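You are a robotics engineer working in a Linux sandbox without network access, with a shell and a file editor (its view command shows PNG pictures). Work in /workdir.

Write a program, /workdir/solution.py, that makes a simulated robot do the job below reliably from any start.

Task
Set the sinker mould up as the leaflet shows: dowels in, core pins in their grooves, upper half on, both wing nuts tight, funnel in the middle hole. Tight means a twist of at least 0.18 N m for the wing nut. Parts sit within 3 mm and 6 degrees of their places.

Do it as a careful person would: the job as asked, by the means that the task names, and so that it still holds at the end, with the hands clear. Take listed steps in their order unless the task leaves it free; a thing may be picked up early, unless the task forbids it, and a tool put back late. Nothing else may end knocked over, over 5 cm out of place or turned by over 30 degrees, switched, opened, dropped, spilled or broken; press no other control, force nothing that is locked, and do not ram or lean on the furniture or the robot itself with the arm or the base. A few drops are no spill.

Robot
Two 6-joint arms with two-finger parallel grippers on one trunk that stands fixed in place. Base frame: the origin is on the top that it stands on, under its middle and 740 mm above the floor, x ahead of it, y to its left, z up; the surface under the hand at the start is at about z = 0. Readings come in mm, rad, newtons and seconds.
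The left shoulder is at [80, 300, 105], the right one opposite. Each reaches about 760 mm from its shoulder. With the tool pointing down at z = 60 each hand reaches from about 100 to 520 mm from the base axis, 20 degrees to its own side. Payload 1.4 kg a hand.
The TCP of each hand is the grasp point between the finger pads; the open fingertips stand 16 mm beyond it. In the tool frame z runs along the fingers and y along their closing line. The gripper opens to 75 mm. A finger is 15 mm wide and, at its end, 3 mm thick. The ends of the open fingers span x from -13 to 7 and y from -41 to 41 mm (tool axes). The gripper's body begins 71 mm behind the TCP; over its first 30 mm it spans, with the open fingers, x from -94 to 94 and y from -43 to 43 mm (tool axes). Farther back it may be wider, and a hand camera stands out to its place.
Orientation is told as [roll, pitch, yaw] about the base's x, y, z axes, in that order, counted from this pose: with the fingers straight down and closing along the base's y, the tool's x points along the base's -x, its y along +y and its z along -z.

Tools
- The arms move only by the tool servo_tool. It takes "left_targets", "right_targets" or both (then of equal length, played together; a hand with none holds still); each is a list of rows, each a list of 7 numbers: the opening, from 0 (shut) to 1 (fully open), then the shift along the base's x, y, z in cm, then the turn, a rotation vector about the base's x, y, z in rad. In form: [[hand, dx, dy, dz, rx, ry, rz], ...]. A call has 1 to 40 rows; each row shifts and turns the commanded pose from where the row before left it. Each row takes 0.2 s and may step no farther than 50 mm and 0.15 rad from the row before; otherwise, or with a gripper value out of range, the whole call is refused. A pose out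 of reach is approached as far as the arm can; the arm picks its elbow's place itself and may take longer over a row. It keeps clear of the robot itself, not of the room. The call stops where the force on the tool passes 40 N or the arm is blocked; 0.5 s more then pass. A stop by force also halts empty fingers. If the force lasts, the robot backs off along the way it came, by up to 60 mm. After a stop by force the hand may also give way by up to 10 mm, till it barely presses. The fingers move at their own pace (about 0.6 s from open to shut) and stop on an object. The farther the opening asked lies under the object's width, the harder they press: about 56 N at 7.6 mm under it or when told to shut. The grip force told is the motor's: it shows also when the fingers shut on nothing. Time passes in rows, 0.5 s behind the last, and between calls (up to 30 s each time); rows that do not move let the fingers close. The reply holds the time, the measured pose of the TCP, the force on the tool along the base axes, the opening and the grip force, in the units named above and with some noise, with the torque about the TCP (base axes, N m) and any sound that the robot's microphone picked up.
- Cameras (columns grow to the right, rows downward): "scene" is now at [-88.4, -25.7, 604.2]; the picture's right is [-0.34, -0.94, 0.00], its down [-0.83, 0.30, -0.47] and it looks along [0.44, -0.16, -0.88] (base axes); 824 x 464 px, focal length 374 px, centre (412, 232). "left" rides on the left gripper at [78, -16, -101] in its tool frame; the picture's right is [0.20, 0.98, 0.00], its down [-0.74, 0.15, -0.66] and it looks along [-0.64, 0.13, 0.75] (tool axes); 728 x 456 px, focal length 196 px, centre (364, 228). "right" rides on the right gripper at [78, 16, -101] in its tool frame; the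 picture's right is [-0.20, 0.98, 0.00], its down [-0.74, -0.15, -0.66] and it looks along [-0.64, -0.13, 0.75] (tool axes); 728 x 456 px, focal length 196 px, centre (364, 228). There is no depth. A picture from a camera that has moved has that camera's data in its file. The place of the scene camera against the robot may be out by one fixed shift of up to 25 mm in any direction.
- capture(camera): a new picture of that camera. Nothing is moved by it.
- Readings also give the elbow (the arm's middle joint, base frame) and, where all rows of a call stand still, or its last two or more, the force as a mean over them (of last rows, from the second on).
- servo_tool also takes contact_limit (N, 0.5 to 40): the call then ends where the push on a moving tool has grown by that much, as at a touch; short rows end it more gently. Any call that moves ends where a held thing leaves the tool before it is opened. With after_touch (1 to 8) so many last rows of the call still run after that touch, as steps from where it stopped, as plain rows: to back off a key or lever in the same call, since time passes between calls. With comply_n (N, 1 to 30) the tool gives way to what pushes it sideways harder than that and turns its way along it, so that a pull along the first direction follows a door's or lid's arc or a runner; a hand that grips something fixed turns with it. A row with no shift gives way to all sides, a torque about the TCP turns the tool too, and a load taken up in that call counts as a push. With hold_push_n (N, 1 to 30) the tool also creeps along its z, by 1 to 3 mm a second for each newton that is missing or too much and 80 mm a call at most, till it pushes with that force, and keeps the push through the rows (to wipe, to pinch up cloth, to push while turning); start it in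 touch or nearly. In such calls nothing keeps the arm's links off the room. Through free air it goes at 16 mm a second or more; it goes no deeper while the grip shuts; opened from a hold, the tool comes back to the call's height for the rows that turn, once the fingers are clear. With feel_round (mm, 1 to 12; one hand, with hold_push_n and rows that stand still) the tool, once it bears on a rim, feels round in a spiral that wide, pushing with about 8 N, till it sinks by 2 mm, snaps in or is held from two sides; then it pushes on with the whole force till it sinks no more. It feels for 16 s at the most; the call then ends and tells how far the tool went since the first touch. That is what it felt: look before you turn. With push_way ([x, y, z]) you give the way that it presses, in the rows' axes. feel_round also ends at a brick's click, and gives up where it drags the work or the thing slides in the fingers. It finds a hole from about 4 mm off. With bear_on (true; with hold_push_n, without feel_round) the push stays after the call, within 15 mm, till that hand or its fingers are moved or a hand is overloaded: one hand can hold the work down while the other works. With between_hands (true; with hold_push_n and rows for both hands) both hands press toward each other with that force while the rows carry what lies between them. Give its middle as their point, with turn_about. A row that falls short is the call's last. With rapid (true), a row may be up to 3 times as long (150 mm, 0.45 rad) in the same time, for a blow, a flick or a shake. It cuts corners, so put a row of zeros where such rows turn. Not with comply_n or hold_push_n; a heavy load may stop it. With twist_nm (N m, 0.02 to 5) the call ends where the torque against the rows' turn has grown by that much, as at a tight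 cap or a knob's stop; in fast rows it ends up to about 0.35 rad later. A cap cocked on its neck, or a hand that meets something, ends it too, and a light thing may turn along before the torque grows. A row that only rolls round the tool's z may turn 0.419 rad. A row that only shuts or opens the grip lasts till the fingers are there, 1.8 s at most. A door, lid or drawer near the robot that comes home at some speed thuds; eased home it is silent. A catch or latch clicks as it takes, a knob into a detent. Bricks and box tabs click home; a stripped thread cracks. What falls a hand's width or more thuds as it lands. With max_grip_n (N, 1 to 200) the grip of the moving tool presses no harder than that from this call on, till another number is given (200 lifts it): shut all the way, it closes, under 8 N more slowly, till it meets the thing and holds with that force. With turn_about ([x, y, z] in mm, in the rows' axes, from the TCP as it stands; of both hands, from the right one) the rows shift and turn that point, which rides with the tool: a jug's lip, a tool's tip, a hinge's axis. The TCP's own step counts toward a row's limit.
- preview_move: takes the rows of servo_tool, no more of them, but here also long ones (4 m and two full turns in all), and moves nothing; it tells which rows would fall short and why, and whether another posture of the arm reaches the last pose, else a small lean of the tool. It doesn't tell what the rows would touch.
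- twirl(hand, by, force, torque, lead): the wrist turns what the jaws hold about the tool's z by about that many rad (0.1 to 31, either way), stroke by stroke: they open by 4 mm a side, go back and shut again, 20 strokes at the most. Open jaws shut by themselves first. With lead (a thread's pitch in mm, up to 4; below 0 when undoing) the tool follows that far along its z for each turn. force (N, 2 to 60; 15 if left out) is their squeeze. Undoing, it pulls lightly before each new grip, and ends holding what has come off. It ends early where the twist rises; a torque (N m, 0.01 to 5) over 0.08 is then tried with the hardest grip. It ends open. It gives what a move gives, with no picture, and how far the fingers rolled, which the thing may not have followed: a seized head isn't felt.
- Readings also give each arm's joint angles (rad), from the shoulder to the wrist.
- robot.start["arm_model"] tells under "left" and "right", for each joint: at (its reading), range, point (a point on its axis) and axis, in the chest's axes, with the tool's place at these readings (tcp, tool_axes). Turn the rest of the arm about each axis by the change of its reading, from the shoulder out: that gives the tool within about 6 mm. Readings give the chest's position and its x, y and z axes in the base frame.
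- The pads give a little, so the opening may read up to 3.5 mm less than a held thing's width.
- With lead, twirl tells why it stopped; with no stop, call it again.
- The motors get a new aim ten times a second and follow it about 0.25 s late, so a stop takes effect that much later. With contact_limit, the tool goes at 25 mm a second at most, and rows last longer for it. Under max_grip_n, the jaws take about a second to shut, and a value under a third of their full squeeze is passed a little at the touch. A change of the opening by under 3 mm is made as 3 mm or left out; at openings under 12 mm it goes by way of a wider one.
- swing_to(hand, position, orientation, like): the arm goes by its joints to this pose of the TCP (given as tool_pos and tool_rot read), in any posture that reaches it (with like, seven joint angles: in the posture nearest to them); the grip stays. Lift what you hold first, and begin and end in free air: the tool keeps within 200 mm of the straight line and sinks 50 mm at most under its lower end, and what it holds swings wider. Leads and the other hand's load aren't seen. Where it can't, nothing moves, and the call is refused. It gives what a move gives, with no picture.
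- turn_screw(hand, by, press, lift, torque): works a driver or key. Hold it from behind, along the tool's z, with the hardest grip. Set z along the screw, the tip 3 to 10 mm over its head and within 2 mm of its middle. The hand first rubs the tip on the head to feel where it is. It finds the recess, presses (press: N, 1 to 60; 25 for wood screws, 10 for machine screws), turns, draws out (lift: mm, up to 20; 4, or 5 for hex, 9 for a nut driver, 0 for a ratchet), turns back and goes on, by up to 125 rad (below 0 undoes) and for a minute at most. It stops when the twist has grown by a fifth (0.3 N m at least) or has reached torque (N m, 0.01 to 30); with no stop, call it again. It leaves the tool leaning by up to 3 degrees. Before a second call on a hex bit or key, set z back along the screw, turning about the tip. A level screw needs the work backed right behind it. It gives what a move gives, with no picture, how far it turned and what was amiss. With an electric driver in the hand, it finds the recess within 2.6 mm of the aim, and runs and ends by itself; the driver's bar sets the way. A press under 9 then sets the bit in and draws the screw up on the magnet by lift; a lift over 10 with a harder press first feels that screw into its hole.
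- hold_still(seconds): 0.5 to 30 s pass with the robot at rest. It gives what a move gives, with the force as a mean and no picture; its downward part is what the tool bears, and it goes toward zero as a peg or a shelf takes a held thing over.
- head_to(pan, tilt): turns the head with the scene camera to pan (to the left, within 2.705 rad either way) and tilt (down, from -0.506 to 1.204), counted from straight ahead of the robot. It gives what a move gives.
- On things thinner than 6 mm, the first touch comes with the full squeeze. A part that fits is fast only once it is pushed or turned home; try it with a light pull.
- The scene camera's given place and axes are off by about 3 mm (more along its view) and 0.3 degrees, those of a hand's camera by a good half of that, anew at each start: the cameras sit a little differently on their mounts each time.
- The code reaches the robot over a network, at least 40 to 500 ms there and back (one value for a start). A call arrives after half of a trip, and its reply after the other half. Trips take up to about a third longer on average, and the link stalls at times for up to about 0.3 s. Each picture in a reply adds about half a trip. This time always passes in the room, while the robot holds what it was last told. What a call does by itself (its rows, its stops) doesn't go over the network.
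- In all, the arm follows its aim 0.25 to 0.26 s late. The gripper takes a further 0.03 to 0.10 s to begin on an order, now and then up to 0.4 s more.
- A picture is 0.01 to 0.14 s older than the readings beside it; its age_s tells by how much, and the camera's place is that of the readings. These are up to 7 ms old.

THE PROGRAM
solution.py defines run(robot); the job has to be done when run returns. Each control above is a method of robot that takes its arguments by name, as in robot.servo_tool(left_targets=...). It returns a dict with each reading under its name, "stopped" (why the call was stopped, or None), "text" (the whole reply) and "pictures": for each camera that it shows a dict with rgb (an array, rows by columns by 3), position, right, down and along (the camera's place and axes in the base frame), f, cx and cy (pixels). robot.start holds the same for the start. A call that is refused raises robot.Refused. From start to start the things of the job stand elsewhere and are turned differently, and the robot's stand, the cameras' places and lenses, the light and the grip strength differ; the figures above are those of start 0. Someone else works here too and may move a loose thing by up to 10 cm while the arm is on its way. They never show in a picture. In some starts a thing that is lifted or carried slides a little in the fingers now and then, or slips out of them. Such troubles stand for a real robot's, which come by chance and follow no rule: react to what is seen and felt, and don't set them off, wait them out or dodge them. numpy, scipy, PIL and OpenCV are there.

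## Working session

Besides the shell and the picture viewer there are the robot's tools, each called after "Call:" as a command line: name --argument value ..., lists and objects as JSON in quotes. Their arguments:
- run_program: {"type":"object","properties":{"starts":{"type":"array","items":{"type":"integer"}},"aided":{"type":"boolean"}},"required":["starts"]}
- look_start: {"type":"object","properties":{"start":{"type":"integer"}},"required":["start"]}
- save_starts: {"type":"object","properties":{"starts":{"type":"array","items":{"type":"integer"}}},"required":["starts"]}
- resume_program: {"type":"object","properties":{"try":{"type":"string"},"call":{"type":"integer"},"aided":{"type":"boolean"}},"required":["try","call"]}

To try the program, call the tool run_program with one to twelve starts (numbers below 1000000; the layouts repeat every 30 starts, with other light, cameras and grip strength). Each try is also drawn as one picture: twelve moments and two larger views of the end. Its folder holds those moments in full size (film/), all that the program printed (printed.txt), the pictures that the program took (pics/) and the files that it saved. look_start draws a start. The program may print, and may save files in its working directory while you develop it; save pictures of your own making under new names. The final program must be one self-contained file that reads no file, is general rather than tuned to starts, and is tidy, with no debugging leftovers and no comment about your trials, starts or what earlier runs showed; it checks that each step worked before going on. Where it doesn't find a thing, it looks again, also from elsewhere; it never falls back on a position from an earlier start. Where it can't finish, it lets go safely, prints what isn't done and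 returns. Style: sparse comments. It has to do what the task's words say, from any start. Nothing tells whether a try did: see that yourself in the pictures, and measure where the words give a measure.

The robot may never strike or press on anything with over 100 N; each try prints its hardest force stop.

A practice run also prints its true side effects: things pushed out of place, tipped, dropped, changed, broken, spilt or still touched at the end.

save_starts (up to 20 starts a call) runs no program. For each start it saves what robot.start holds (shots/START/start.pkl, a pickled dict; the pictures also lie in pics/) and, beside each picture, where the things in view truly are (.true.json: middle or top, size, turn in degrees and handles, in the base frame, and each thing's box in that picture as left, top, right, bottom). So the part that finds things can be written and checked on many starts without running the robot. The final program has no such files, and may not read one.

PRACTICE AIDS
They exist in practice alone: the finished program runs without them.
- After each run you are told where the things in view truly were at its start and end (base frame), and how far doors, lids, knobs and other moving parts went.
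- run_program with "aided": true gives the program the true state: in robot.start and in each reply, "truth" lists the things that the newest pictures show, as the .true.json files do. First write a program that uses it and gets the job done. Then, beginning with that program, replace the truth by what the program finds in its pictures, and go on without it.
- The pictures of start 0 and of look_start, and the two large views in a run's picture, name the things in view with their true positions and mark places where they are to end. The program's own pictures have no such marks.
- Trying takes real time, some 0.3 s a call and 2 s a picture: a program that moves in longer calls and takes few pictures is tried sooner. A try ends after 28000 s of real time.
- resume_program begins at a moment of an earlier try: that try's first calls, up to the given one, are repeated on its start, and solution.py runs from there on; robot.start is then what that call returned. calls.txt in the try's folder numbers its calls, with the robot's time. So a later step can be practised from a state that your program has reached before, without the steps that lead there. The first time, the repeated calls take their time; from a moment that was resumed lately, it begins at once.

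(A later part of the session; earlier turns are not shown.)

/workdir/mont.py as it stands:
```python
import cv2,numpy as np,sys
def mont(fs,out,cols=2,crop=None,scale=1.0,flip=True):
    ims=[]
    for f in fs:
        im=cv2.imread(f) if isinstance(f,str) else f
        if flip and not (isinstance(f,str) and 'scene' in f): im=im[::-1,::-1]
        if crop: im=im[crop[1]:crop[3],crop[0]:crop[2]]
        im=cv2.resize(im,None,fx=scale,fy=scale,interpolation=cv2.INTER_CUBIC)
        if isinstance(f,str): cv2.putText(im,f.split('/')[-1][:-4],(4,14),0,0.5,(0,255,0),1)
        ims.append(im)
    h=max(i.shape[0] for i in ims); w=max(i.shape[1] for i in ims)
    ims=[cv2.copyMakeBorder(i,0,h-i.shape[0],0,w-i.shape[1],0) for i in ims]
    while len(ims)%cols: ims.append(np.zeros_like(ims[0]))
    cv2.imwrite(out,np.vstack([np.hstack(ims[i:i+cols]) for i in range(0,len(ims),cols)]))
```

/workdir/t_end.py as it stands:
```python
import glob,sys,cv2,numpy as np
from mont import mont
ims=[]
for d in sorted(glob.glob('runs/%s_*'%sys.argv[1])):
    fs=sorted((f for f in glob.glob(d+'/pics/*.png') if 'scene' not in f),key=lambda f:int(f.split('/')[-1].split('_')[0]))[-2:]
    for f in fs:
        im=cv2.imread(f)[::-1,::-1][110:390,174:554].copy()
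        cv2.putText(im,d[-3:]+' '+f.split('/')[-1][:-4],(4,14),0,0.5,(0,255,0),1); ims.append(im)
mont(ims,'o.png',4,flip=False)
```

View /workdir/o.png

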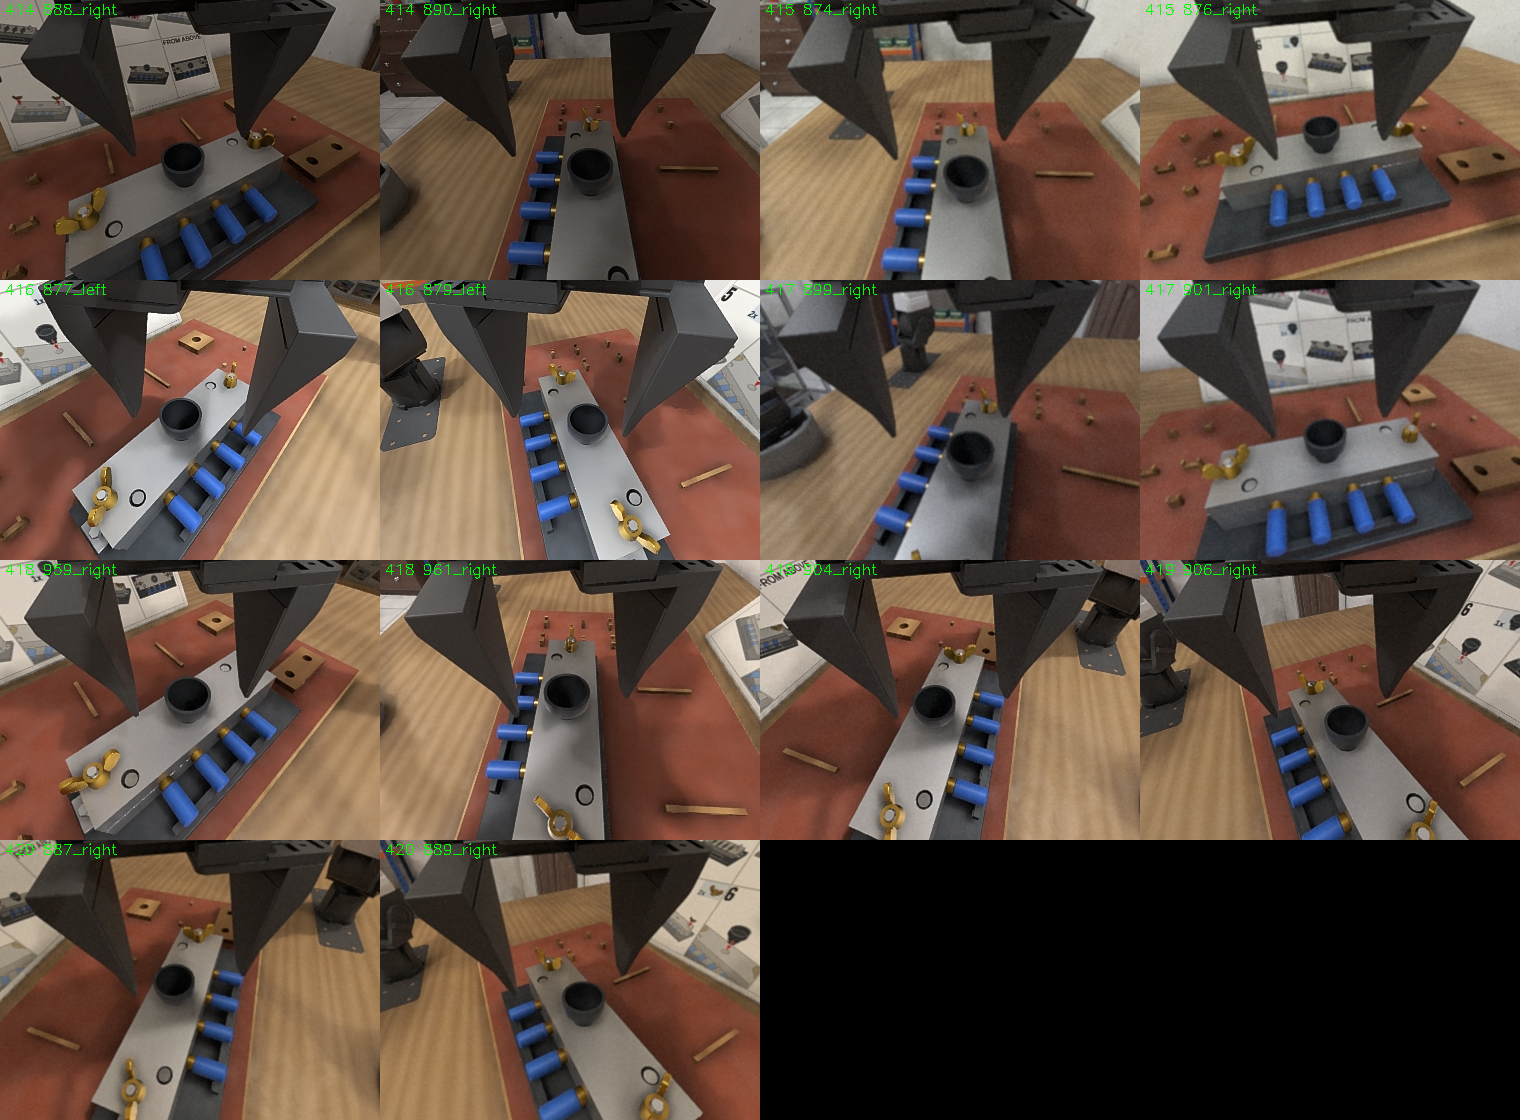

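Call:
run_program --starts '[422,423,424,428,432,434,437]'

```text
start 422: the program ran to its end; ended at 1467 s after 831 calls; force stops 0; side effects: none; picture: runs/067_start422/film.png
truly, at the start (base frame, mm): core pin middle [267.0, 210.0, 28.0], turned -90.0 degrees; core pin middle [267.0, 160.0, 28.0], turned -90.0 degrees; core pin middle [382.0, 210.0, 28.0], turned -90.0 degrees; core pin middle [382.0, 160.0, 28.0], turned -90.0 degrees; steel dowel middle [468.0, -141.0, 28.0], turned 94.0 degrees; steel dowel middle [437.0, -138.0, 28.0], turned 53.0 degrees; upper mould half middle [405.0, 0.0, 30.0], turned -90.0 degrees; pouring funnel middle [301.0, -241.0, 33.0], turned -50.0 degrees; wing nut middle [169.0, -120.0, 7.0], turned -139.0 degrees; wing nut middle [480.0, -196.0, 22.0], turned -8.0 degrees; casting board middle [340.0, 0.0, 14.0], turned -90.0 degrees; sinker mould middle [266.0, 0.0, 49.0], turned -90.0 degrees; mould leaflet middle [628.0, 27.0, 133.0], turned -89.0 degrees
truly, at the end (base frame, mm): core pin middle [259.0, 17.0, 52.0], turned -91.0 degrees; core pin middle [258.0, -50.0, 52.0], turned -90.0 degrees; core pin middle [258.0, 50.0, 52.0], turned -90.0 degrees; core pin middle [259.0, -16.0, 52.0], turned -90.0 degrees; steel dowel middle [264.0, 68.0, 54.0], turned 64.0 degrees; upper mould half middle [280.0, -1.0, 61.0], turned -90.0 degrees; pouring funnel middle [280.0, 0.0, 78.0], turned -4.0 degrees; wing nut middle [280.0, -85.0, 81.0], turned -153.0 degrees; wing nut middle [280.0, 85.0, 81.0], turned 120.0 degrees
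The mould is set up.

start 423: the program ran to its end; ended at 1232 s after 846 calls; force stops 0; side effects: none; picture: runs/067_start423/film.png
truly, at the start (base frame, mm): core pin middle [267.0, 260.0, 28.0], turned -90.0 degrees; core pin middle [267.0, 210.0, 28.0], turned -90.0 degrees; core pin middle [382.0, 260.0, 28.0], turned -90.0 degrees; core pin middle [382.0, 210.0, 28.0], turned -90.0 degrees; steel dowel middle [373.0, -245.0, 14.0], turned 123.0 degrees; steel dowel middle [461.0, -137.0, 28.0], turned 157.0 degrees; upper mould half middle [405.0, 50.0, 30.0], turned -90.0 degrees; pouring funnel middle [484.0, 14.0, 33.0], turned 164.0 degrees; wing nut middle [172.0, -104.0, 9.0], turned 4.0 degrees; wing nut middle [183.0, -218.0, 11.0], turned 176.0 degrees; casting board middle [340.0, 50.0, 14.0], turned -90.0 degrees; sinker mould middle [266.0, 50.0, 49.0], turned -90.0 degrees; mould leaflet middle [632.0, 61.0, 133.0], turned -90.0 degrees
truly, at the end (base frame, mm): core pin middle [259.0, 67.0, 52.0], turned -90.0 degrees; core pin middle [258.0, 1.0, 52.0], turned -90.0 degrees; core pin middle [259.0, 100.0, 52.0], turned -90.0 degrees; core pin middle [259.0, 34.0, 52.0], turned -90.0 degrees; steel dowel middle [264.0, 118.0, 54.0], turned 61.0 degrees; steel dowel middle [296.0, -18.0, 54.0], turned -172.0 degrees; upper mould half middle [279.0, 51.0, 61.0], turned -90.0 degrees; pouring funnel middle [279.0, 51.0, 78.0], turned -122.0 degrees; wing nut middle [280.0, -35.0, 81.0], turned -146.0 degrees; wing nut middle [280.0, 135.0, 81.0], turned 122.0 degrees
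Setback: the funnel slipped out of the fingers.
The mould is set up.

start 424: the program ran to its end; ended at 1148 s after 726 calls; force stops 0; side effects: none; picture: runs/067_start424/film.png
truly, at the start (base frame, mm): core pin middle [267.0, 210.0, 28.0], turned -90.0 degrees; core pin middle [267.0, 160.0, 28.0], turned -90.0 degrees; core pin middle [382.0, 210.0, 28.0], turned -90.0 degrees; core pin middle [382.0, 160.0, 28.0], turned -90.0 degrees; steel dowel middle [500.0, -238.0, 14.0], turned -174.0 degrees; steel dowel middle [313.0, -242.0, 28.0], turned -21.0 degrees; upper mould half middle [405.0, 0.0, 30.0], turned -90.0 degrees; pouring funnel middle [281.0, -290.0, 19.0], turned 173.0 degrees; wing nut middle [479.0, -115.0, 22.0], turned -89.0 degrees; wing nut middle [416.0, -234.0, 22.0], turned -8.0 degrees; casting board middle [340.0, 0.0, 14.0], turned -90.0 degrees; sinker mould middle [266.0, 0.0, 49.0], turned -90.0 degrees; mould leaflet middle [618.0, 25.0, 133.0], turned -92.0 degrees
truly, at the end (base frame, mm): core pin middle [259.0, 17.0, 52.0], turned -90.0 degrees; core pin middle [259.0, -49.0, 52.0], turned -90.0 degrees; core pin middle [259.0, 50.0, 52.0], turned -90.0 degrees; core pin middle [259.0, -16.0, 52.0], turned -90.0 degrees; steel dowel middle [264.0, 68.0, 54.0], turned 141.0 degrees; upper mould half middle [280.0, 1.0, 61.0], turned -90.0 degrees; pouring funnel middle [280.0, 1.0, 78.0], turned -174.0 degrees; wing nut middle [280.0, -85.0, 81.0], turned -153.0 degrees; wing nut middle [280.0, 85.0, 81.0], turned 112.0 degrees
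The mould is set up.

start 428: the program ran to its end; ended at 1603 s after 911 calls; force stops 0; side effects: none; picture: runs/067_start428/film.png
truly, at the start (base frame, mm): core pin middle [267.0, 210.0, 28.0], turned -90.0 degrees; core pin middle [267.0, 160.0, 28.0], turned -90.0 degrees; core pin middle [382.0, 210.0, 28.0], turned -90.0 degrees; core pin middle [382.0, 160.0, 28.0], turned -90.0 degrees; steel dowel middle [370.0, -241.0, 28.0], turned 0.0 degrees; steel dowel middle [352.0, -278.0, 14.0], turned 126.0 degrees; upper mould half middle [405.0, 0.0, 30.0], turned -90.0 degrees; pouring funnel middle [450.0, -214.0, 33.0], turned 178.0 degrees; wing nut middle [333.0, -218.0, 22.0], turned -106.0 degrees; wing nut middle [316.0, -293.0, 8.0], turned 93.0 degrees; casting board middle [340.0, 0.0, 14.0], turned -90.0 degrees; mould leaflet middle [607.0, 41.0, 133.0], turned -91.0 degrees; sinker mould middle [266.0, 0.0, 49.0], turned -90.0 degrees
truly, at the end (base frame, mm): core pin middle [259.0, 17.0, 52.0], turned -90.0 degrees; core pin middle [259.0, -50.0, 52.0], turned -90.0 degrees; core pin middle [259.0, 50.0, 52.0], turned -90.0 degrees; core pin middle [259.0, -17.0, 52.0], turned -90.0 degrees; steel dowel middle [264.0, 68.0, 54.0], turned 75.0 degrees; upper mould half middle [280.0, 0.0, 61.0], turned -90.0 degrees; pouring funnel middle [280.0, 0.0, 78.0], turned 144.0 degrees; wing nut middle [280.0, -85.0, 81.0], turned -158.0 degrees; wing nut middle [280.0, 85.0, 81.0], turned -64.0 degrees
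Setback: the right hand was stopped: stopped in row 4 (right hand): the held thing left the tool; the commanded pose is now the measured one.
The mould is set up.

start 432: the program ran to its end; ended at 1272 s after 877 calls; force stops 0; side effects: none; picture: runs/067_start432/film.png
truly, at the start (base frame, mm): core pin middle [217.0, 210.0, 28.0], turned -90.0 degrees; core pin middle [217.0, 160.0, 28.0], turned -90.0 degrees; core pin middle [332.0, 210.0, 28.0], turned -90.0 degrees; core pin middle [332.0, 160.0, 28.0], turned -90.0 degrees; steel dowel middle [317.0, -272.0, 14.0], turned 36.0 degrees; steel dowel middle [366.0, -281.0, 6.0], turned 180.0 degrees; upper mould half middle [355.0, 0.0, 30.0], turned -90.0 degrees; pouring funnel middle [437.0, 40.0, 33.0], turned -85.0 degrees; wing nut middle [437.0, -240.0, 22.0], turned -1.0 degrees; wing nut middle [438.0, -85.0, 22.0], turned 25.0 degrees; casting board middle [290.0, 0.0, 14.0], turned -90.0 degrees; mould leaflet middle [570.0, 0.0, 133.0], turned -90.0 degrees; sinker mould middle [216.0, 0.0, 49.0], turned -90.0 degrees
truly, at the end (base frame, mm): core pin middle [209.0, 17.0, 52.0], turned -90.0 degrees; core pin middle [209.0, -50.0, 52.0], turned -90.0 degrees; core pin middle [209.0, 49.0, 52.0], turned -90.0 degrees; core pin middle [209.0, -17.0, 52.0], turned -90.0 degrees; steel dowel middle [246.0, -68.0, 54.0], turned -1.0 degrees; steel dowel middle [214.0, 68.0, 54.0], turned 13.0 degrees; upper mould half middle [230.0, -1.0, 61.0], turned -90.0 degrees; pouring funnel middle [230.0, 0.0, 78.0], turned -71.0 degrees; wing nut middle [230.0, 85.0, 81.0], turned 105.0 degrees; wing nut middle [230.0, -85.0, 81.0], turned -144.0 degrees
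Setback: the dowel does not lie as it seemed to.
Setback: the dowel is not where it was.
The mould is set up.

start 434: the program ran to its end; ended at 1251 s after 818 calls; force stops 0; side effects: none; picture: runs/067_start434/film.png
truly, at the start (base frame, mm): core pin middle [267.0, 210.0, 28.0], turned -90.0 degrees; core pin middle [267.0, 160.0, 28.0], turned -90.0 degrees; core pin middle [382.0, 210.0, 28.0], turned -90.0 degrees; core pin middle [382.0, 160.0, 28.0], turned -90.0 degrees; steel dowel middle [429.0, -292.0, 14.0], turned 120.0 degrees; steel dowel middle [364.0, -213.0, 28.0], turned 123.0 degrees; upper mould half middle [405.0, 0.0, 30.0], turned -90.0 degrees; pouring funnel middle [355.0, -302.0, 19.0], turned 64.0 degrees; wing nut middle [465.0, 43.0, 22.0], turned 53.0 degrees; wing nut middle [251.0, -260.0, 22.0], turned 91.0 degrees; casting board middle [340.0, 0.0, 14.0], turned -90.0 degrees; sinker mould middle [266.0, 0.0, 49.0], turned -90.0 degrees; mould leaflet middle [613.0, 24.0, 133.0], turned -91.0 degrees
truly, at the end (base frame, mm): core pin middle [259.0, 16.0, 52.0], turned -90.0 degrees; core pin middle [259.0, -49.0, 52.0], turned -90.0 degrees; core pin middle [259.0, 49.0, 52.0], turned -90.0 degrees; core pin middle [259.0, -16.0, 52.0], turned -91.0 degrees; steel dowel middle [264.0, 68.0, 54.0], turned 65.0 degrees; upper mould half middle [280.0, -1.0, 61.0], turned -91.0 degrees; pouring funnel middle [280.0, -1.0, 78.0], turned -11.0 degrees; wing nut middle [280.0, 85.0, 81.0], turned 113.0 degrees; wing nut middle [280.0, -85.0, 81.0], turned -151.0 degrees
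Setback: the dowel is not where it was.
The mould is set up.

start 437: the program ran to its end; ended at 1338 s after 879 calls; force stops 0; side effects: none; picture: runs/067_start437/film.png
truly, at the start (base frame, mm): core pin middle [267.0, 260.0, 28.0], turned -90.0 degrees; core pin middle [267.0, 210.0, 28.0], turned -90.0 degrees; core pin middle [382.0, 260.0, 28.0], turned -90.0 degrees; core pin middle [382.0, 210.0, 28.0], turned -90.0 degrees; steel dowel middle [469.0, -22.0, 28.0], turned -25.0 degrees; steel dowel middle [171.0, -135.0, 14.0], turned 131.0 degrees; upper mould half middle [405.0, 50.0, 30.0], turned -90.0 degrees; pouring funnel middle [266.0, -249.0, 14.0], turned 5.0 degrees; wing nut middle [461.0, -84.0, 22.0], turned 104.0 degrees; wing nut middle [187.0, -229.0, 8.0], turned 33.0 degrees; casting board middle [340.0, 50.0, 14.0], turned -90.0 degrees; sinker mould middle [266.0, 50.0, 49.0], turned -90.0 degrees; mould leaflet middle [614.0, 22.0, 133.0], turned -88.0 degrees
truly, at the end (base frame, mm): core pin middle [258.0, 67.0, 52.0], turned -91.0 degrees; core pin middle [258.0, 1.0, 52.0], turned -90.0 degrees; core pin middle [258.0, 100.0, 52.0], turned -90.0 degrees; core pin middle [258.0, 34.0, 52.0], turned -90.0 degrees; steel dowel middle [264.0, 118.0, 54.0], turned -25.0 degrees; upper mould half middle [279.0, 51.0, 61.0], turned -90.0 degrees; pouring funnel middle [280.0, 50.0, 78.0], turned -120.0 degrees; wing nut middle [280.0, -35.0, 81.0], turned -147.0 degrees; wing nut middle [280.0, 135.0, 81.0], turned 124.0 degrees
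Setback: the fingers closed to 11 mm on the wing nut.
The mould is set up.
```

```bash
cd /workdir; python3 t_end.py 067; cp o.png o_end.png; cmp solution.py final_v6.py && echo same; for s in 423 428; do echo $s; grep -v "servo_tool$\|capture$" runs/067_start$s/calls.txt | head; ls runs/067_start$s/pics | grep png | sort -n | tr '\n' ' '; echo; done
```

```text
same
423
40 64.9 s preview_move
43 68.6 s preview_move
46 76.4 s preview_move
119 164.2 s preview_move
122 166.7 s preview_move
125 172.0 s preview_move
192 242.3 s preview_move
195 245.5 s preview_move
198 251.1 s preview_move
211 259.5 s preview_move
000_left.png 000_right.png 000_scene.png 001_scene.png 002_scene.png 003_right.png 004_right.png 005_left.png 006_left.png 010_left.png 012_left.png 015_left.png 017_left.png 019_left.png 023_right.png 026_right.png 028_right.png 031_right.png 033_right.png 035_right.png 036_scene.png 039_right.png 041_right.png 044_right.png 046_right.png 050_right.png 054_right.png 057_right.png 060_right.png 062_right.png 065_right.png 067_right.png 074_right.png 076_right.png 079_right.png 081_right.png 091_right.png 097_right.png 099_right.png 104_right.png 106_right.png 109_right.png 115_right.png 117_right.png 119_right.png 122_right.png 127_right.png 129_right.png 136_left.png 138_left.png 141_left.png 145_left.png 148_left.png 155_left.png 157_left.png 159_left.png 161_left.png 168_left.png 176_left.png 178_left.png 180_left.png 183_left.png 185_left.png 191_left.png 193_left.png 195_left.png 198_left.png 208_left.png 216_left.png 218_left.png 221_left.png 225_left.png 228_left.png 234_left.png 236_left.png 238_left.png 241_left.png 248_left.png 254_left.png 256_left.png 259_left.png 261_left.png 263_left.png 269_left.png 271_left.png 273_left.png 276_left.png 282_left.png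 288_left.png 290_left.png 293_left.png 295_left.png 297_left.png 299_left.png 301_left.png 308_left.png 310_left.png 312_left.png 314_left.png 323_left.png 328_left.png 332_left.png 336_left.png 338_left.png 340_left.png 342_left.png 346_right.png 348_right.png 350_right.png 357_right.png 359_right.png 361_right.png 363_right.png 373_right.png 377_right.png 380_right.png 382_right.png 389_right.png 395_right.png 398_right.png 400_right.png 402_right.png 408_right.png 412_right.png 414_right.png 417_right.png 423_right.png 425_right.png 427_right.png 429_right.png 434_right.png 436_right.png 442_right.png 444_right.png 446_right.png 448_right.png 470_right.png 477_right.png 483_right.png 490_right.png 496_right.png 503_right.png 509_right.png 516_right.png 522_right.png 544_right.png 566_right.png 575_right.png 577_right.png 580_right.png 583_right.png 595_left.png 601_left.png 603_left.png 605_left.png 608_left.png 614_left.png 619_left.png 621_left.png 623_left.png 630_left.png 632_left.png 634_left.png 636_left.png 646_left.png 650_left.png 652_left.png 655_left.png 661_left.png 663_left.png 665_left.png 667_left.png 673_left.png 677_left.png 679_left.png 681_left.png 687_left.png 689_left.png 691_left.png 693_left.png 699_left.png 704_left.png 706_left.png 711_left.png 713_left.png 715_left.png 717_left.png 739_left.png 745_left.png 751_left.png 758_left.png 764_left.png 770_left.png 777_left.png 783_left.png 789_left.png 811_left.png 832_left.png 841_left.png 843_left.png 846_left.png 852_left.png 854_left.png 859_left.png 861_left.png 863_left.png 869_left.png 874_left.png 876_left.png 878_left.png 880_left.png 885_left.png 888_left.png 892_left.png 894_left.png 896_left.png 898_left.png 
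428
25 44.7 s preview_move
197 331.1 s preview_move
200 335.7 s preview_move
000_left.png 000_right.png 000_scene.png 001_scene.png 002_scene.png 003_right.png 004_right.png 005_left.png 006_left.png 010_left.png 013_left.png 015_left.png 018_left.png 020_left.png 025_right.png 028_right.png 031_right.png 034_right.png 036_right.png 039_right.png 040_scene.png 043_right.png 046_right.png 049_right.png 052_right.png 054_right.png 057_right.png 059_right.png 062_right.png 065_right.png 068_right.png 071_right.png 078_right.png 080_right.png 082_right.png 085_right.png 095_right.png 105_right.png 107_right.png 112_right.png 115_right.png 117_right.png 124_right.png 126_right.png 128_right.png 131_right.png 140_right.png 143_right.png 149_left.png 151_left.png 153_left.png 156_left.png 158_left.png 164_left.png 166_left.png 169_left.png 171_left.png 177_left.png 186_right.png 188_right.png 192_left.png 194_left.png 196_left.png 198_left.png 205_left.png 207_left.png 209_left.png 211_left.png 222_left.png 228_left.png 231_left.png 234_left.png 237_left.png 239_left.png 246_left.png 248_left.png 250_left.png 252_left.png 263_left.png 269_left.png 271_left.png 273_left.png 276_left.png 278_left.png 284_left.png 289_left.png 291_left.png 293_left.png 296_left.png 306_left.png 313_left.png 316_left.png 318_left.png 320_left.png 322_left.png 324_left.png 328_right.png 330_right.png 332_right.png 334_right.png 338_left.png 340_left.png 342_left.png 344_left.png 346_left.png 353_left.png 355_left.png 357_left.png 359_left.png 364_left.png 367_left.png 371_left.png 374_left.png 376_left.png 378_left.png 381_right.png 383_right.png 386_right.png 393_right.png 399_right.png 401_right.png 403_right.png 405_right.png 411_right.png 416_right.png 418_right.png 420_right.png 426_right.png 428_right.png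 430_right.png 432_right.png 438_right.png 440_right.png 445_right.png 447_right.png 449_right.png 451_right.png 473_right.png 480_right.png 486_right.png 493_right.png 499_right.png 506_right.png 512_right.png 519_right.png 540_right.png 562_right.png 584_right.png 593_right.png 595_right.png 597_right.png 599_right.png 602_right.png 608_right.png 610_right.png 612_right.png 614_right.png 620_right.png 624_right.png 626_right.png 628_right.png 635_right.png 642_right.png 648_right.png 650_right.png 652_right.png 657_right.png 659_right.png 661_right.png 668_right.png 670_right.png 672_right.png 674_right.png 685_right.png 689_right.png 691_right.png 693_right.png 700_right.png 702_right.png 704_right.png 706_right.png 716_right.png 720_right.png 723_right.png 725_right.png 732_right.png 738_right.png 740_right.png 742_right.png 744_right.png 750_right.png 754_right.png 756_right.png 760_left.png 766_left.png 771_left.png 773_left.png 775_left.png 777_left.png 782_left.png 784_left.png 789_left.png 791_left.png 793_left.png 795_left.png 817_left.png 823_left.png 829_left.png 836_left.png 842_left.png 848_left.png 854_left.png 860_left.png 882_left.png 903_left.png 925_left.png 935_left.png 937_left.png 940_right.png 946_right.png 948_right.png 950_right.png 952_right.png 958_right.png 961_right.png 965_right.png 967_right.png 969_right.png 971_right.png 
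```

View /workdir/o_end.png

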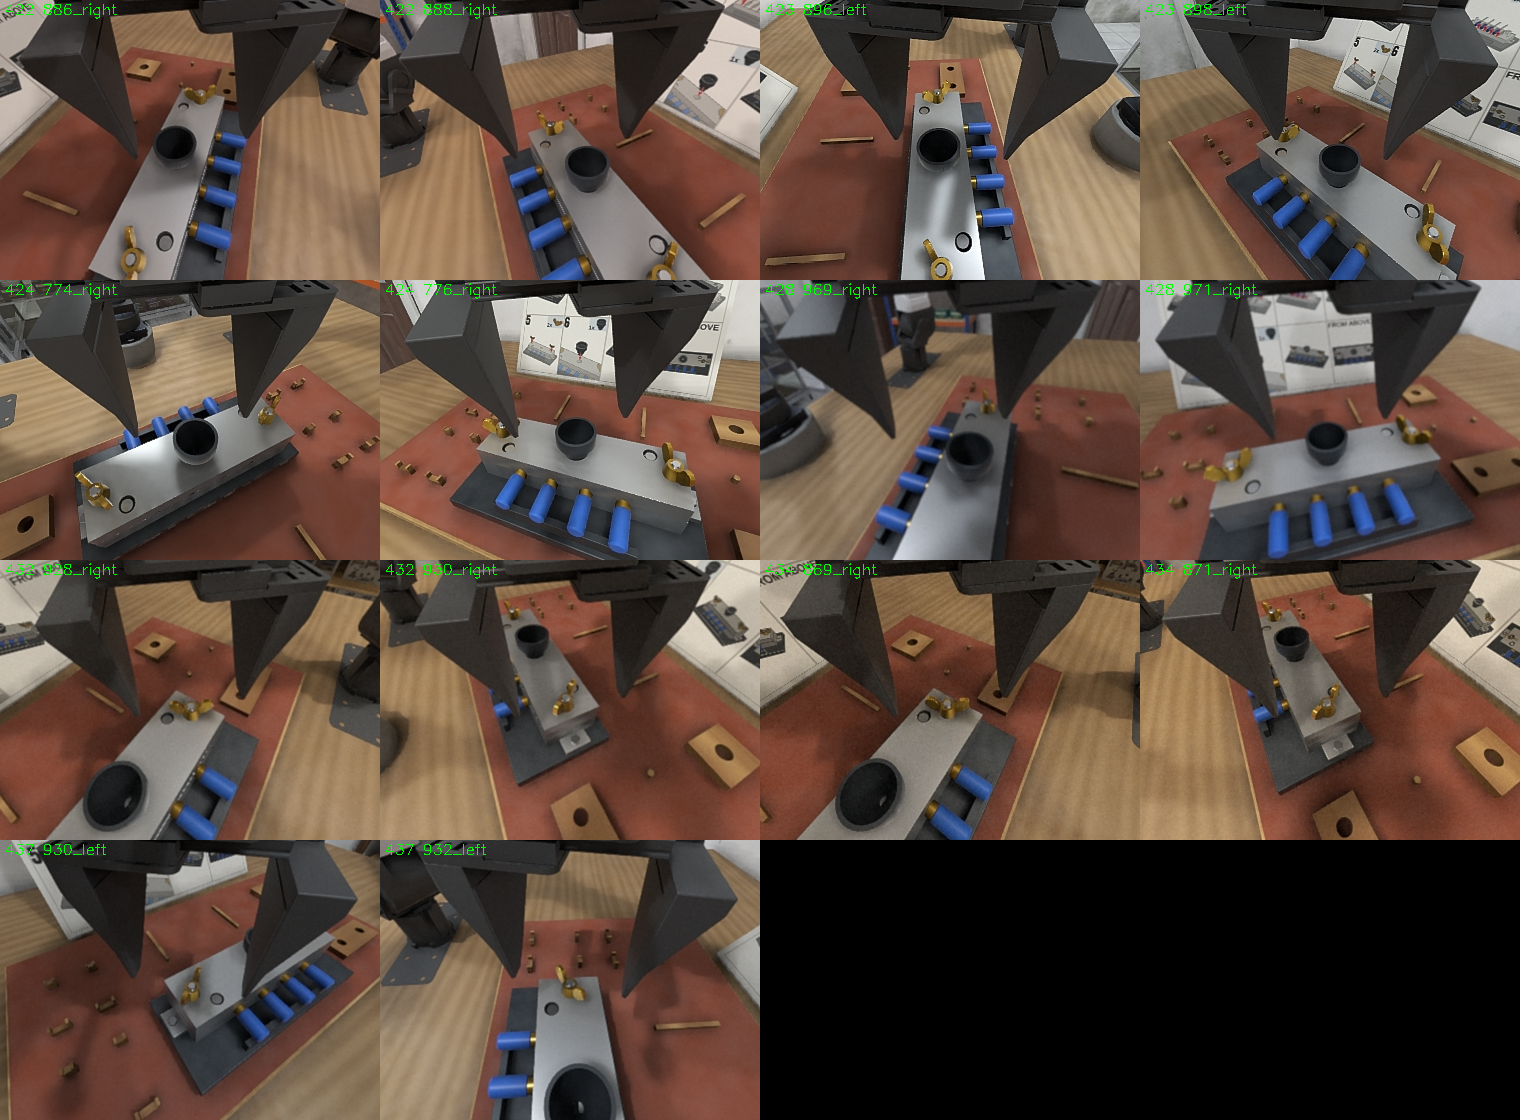

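```bash
cd /workdir; python3 - <<'E'
import glob
from mont import mont
fs=[glob.glob('runs/067_start423/pics/%03d_*.png'%n)[0] for n in (846,852,854,859,861,876)]
fs+=[glob.glob('runs/067_start428/pics/%03d_*.png'%n)[0] for n in (608,610,612,614,620,624,626,642,648,650,652,657,659,661)]
mont(fs,'o.png',5,(214,130,514,370),1.0)
E
```

```text
(no output)
```

View /workdir/o.png

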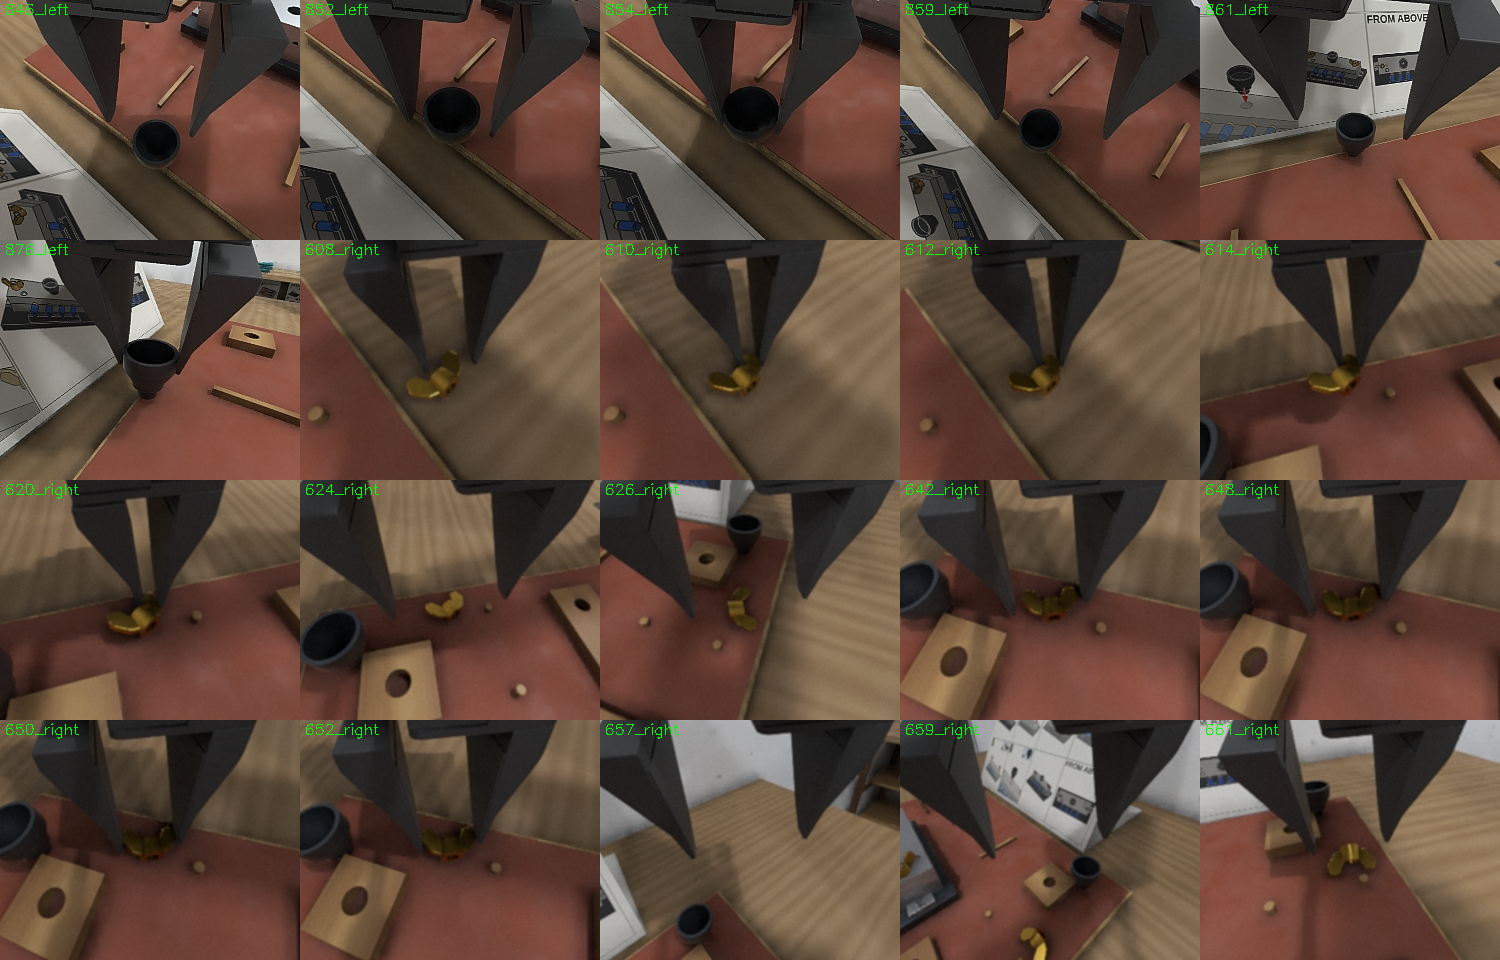

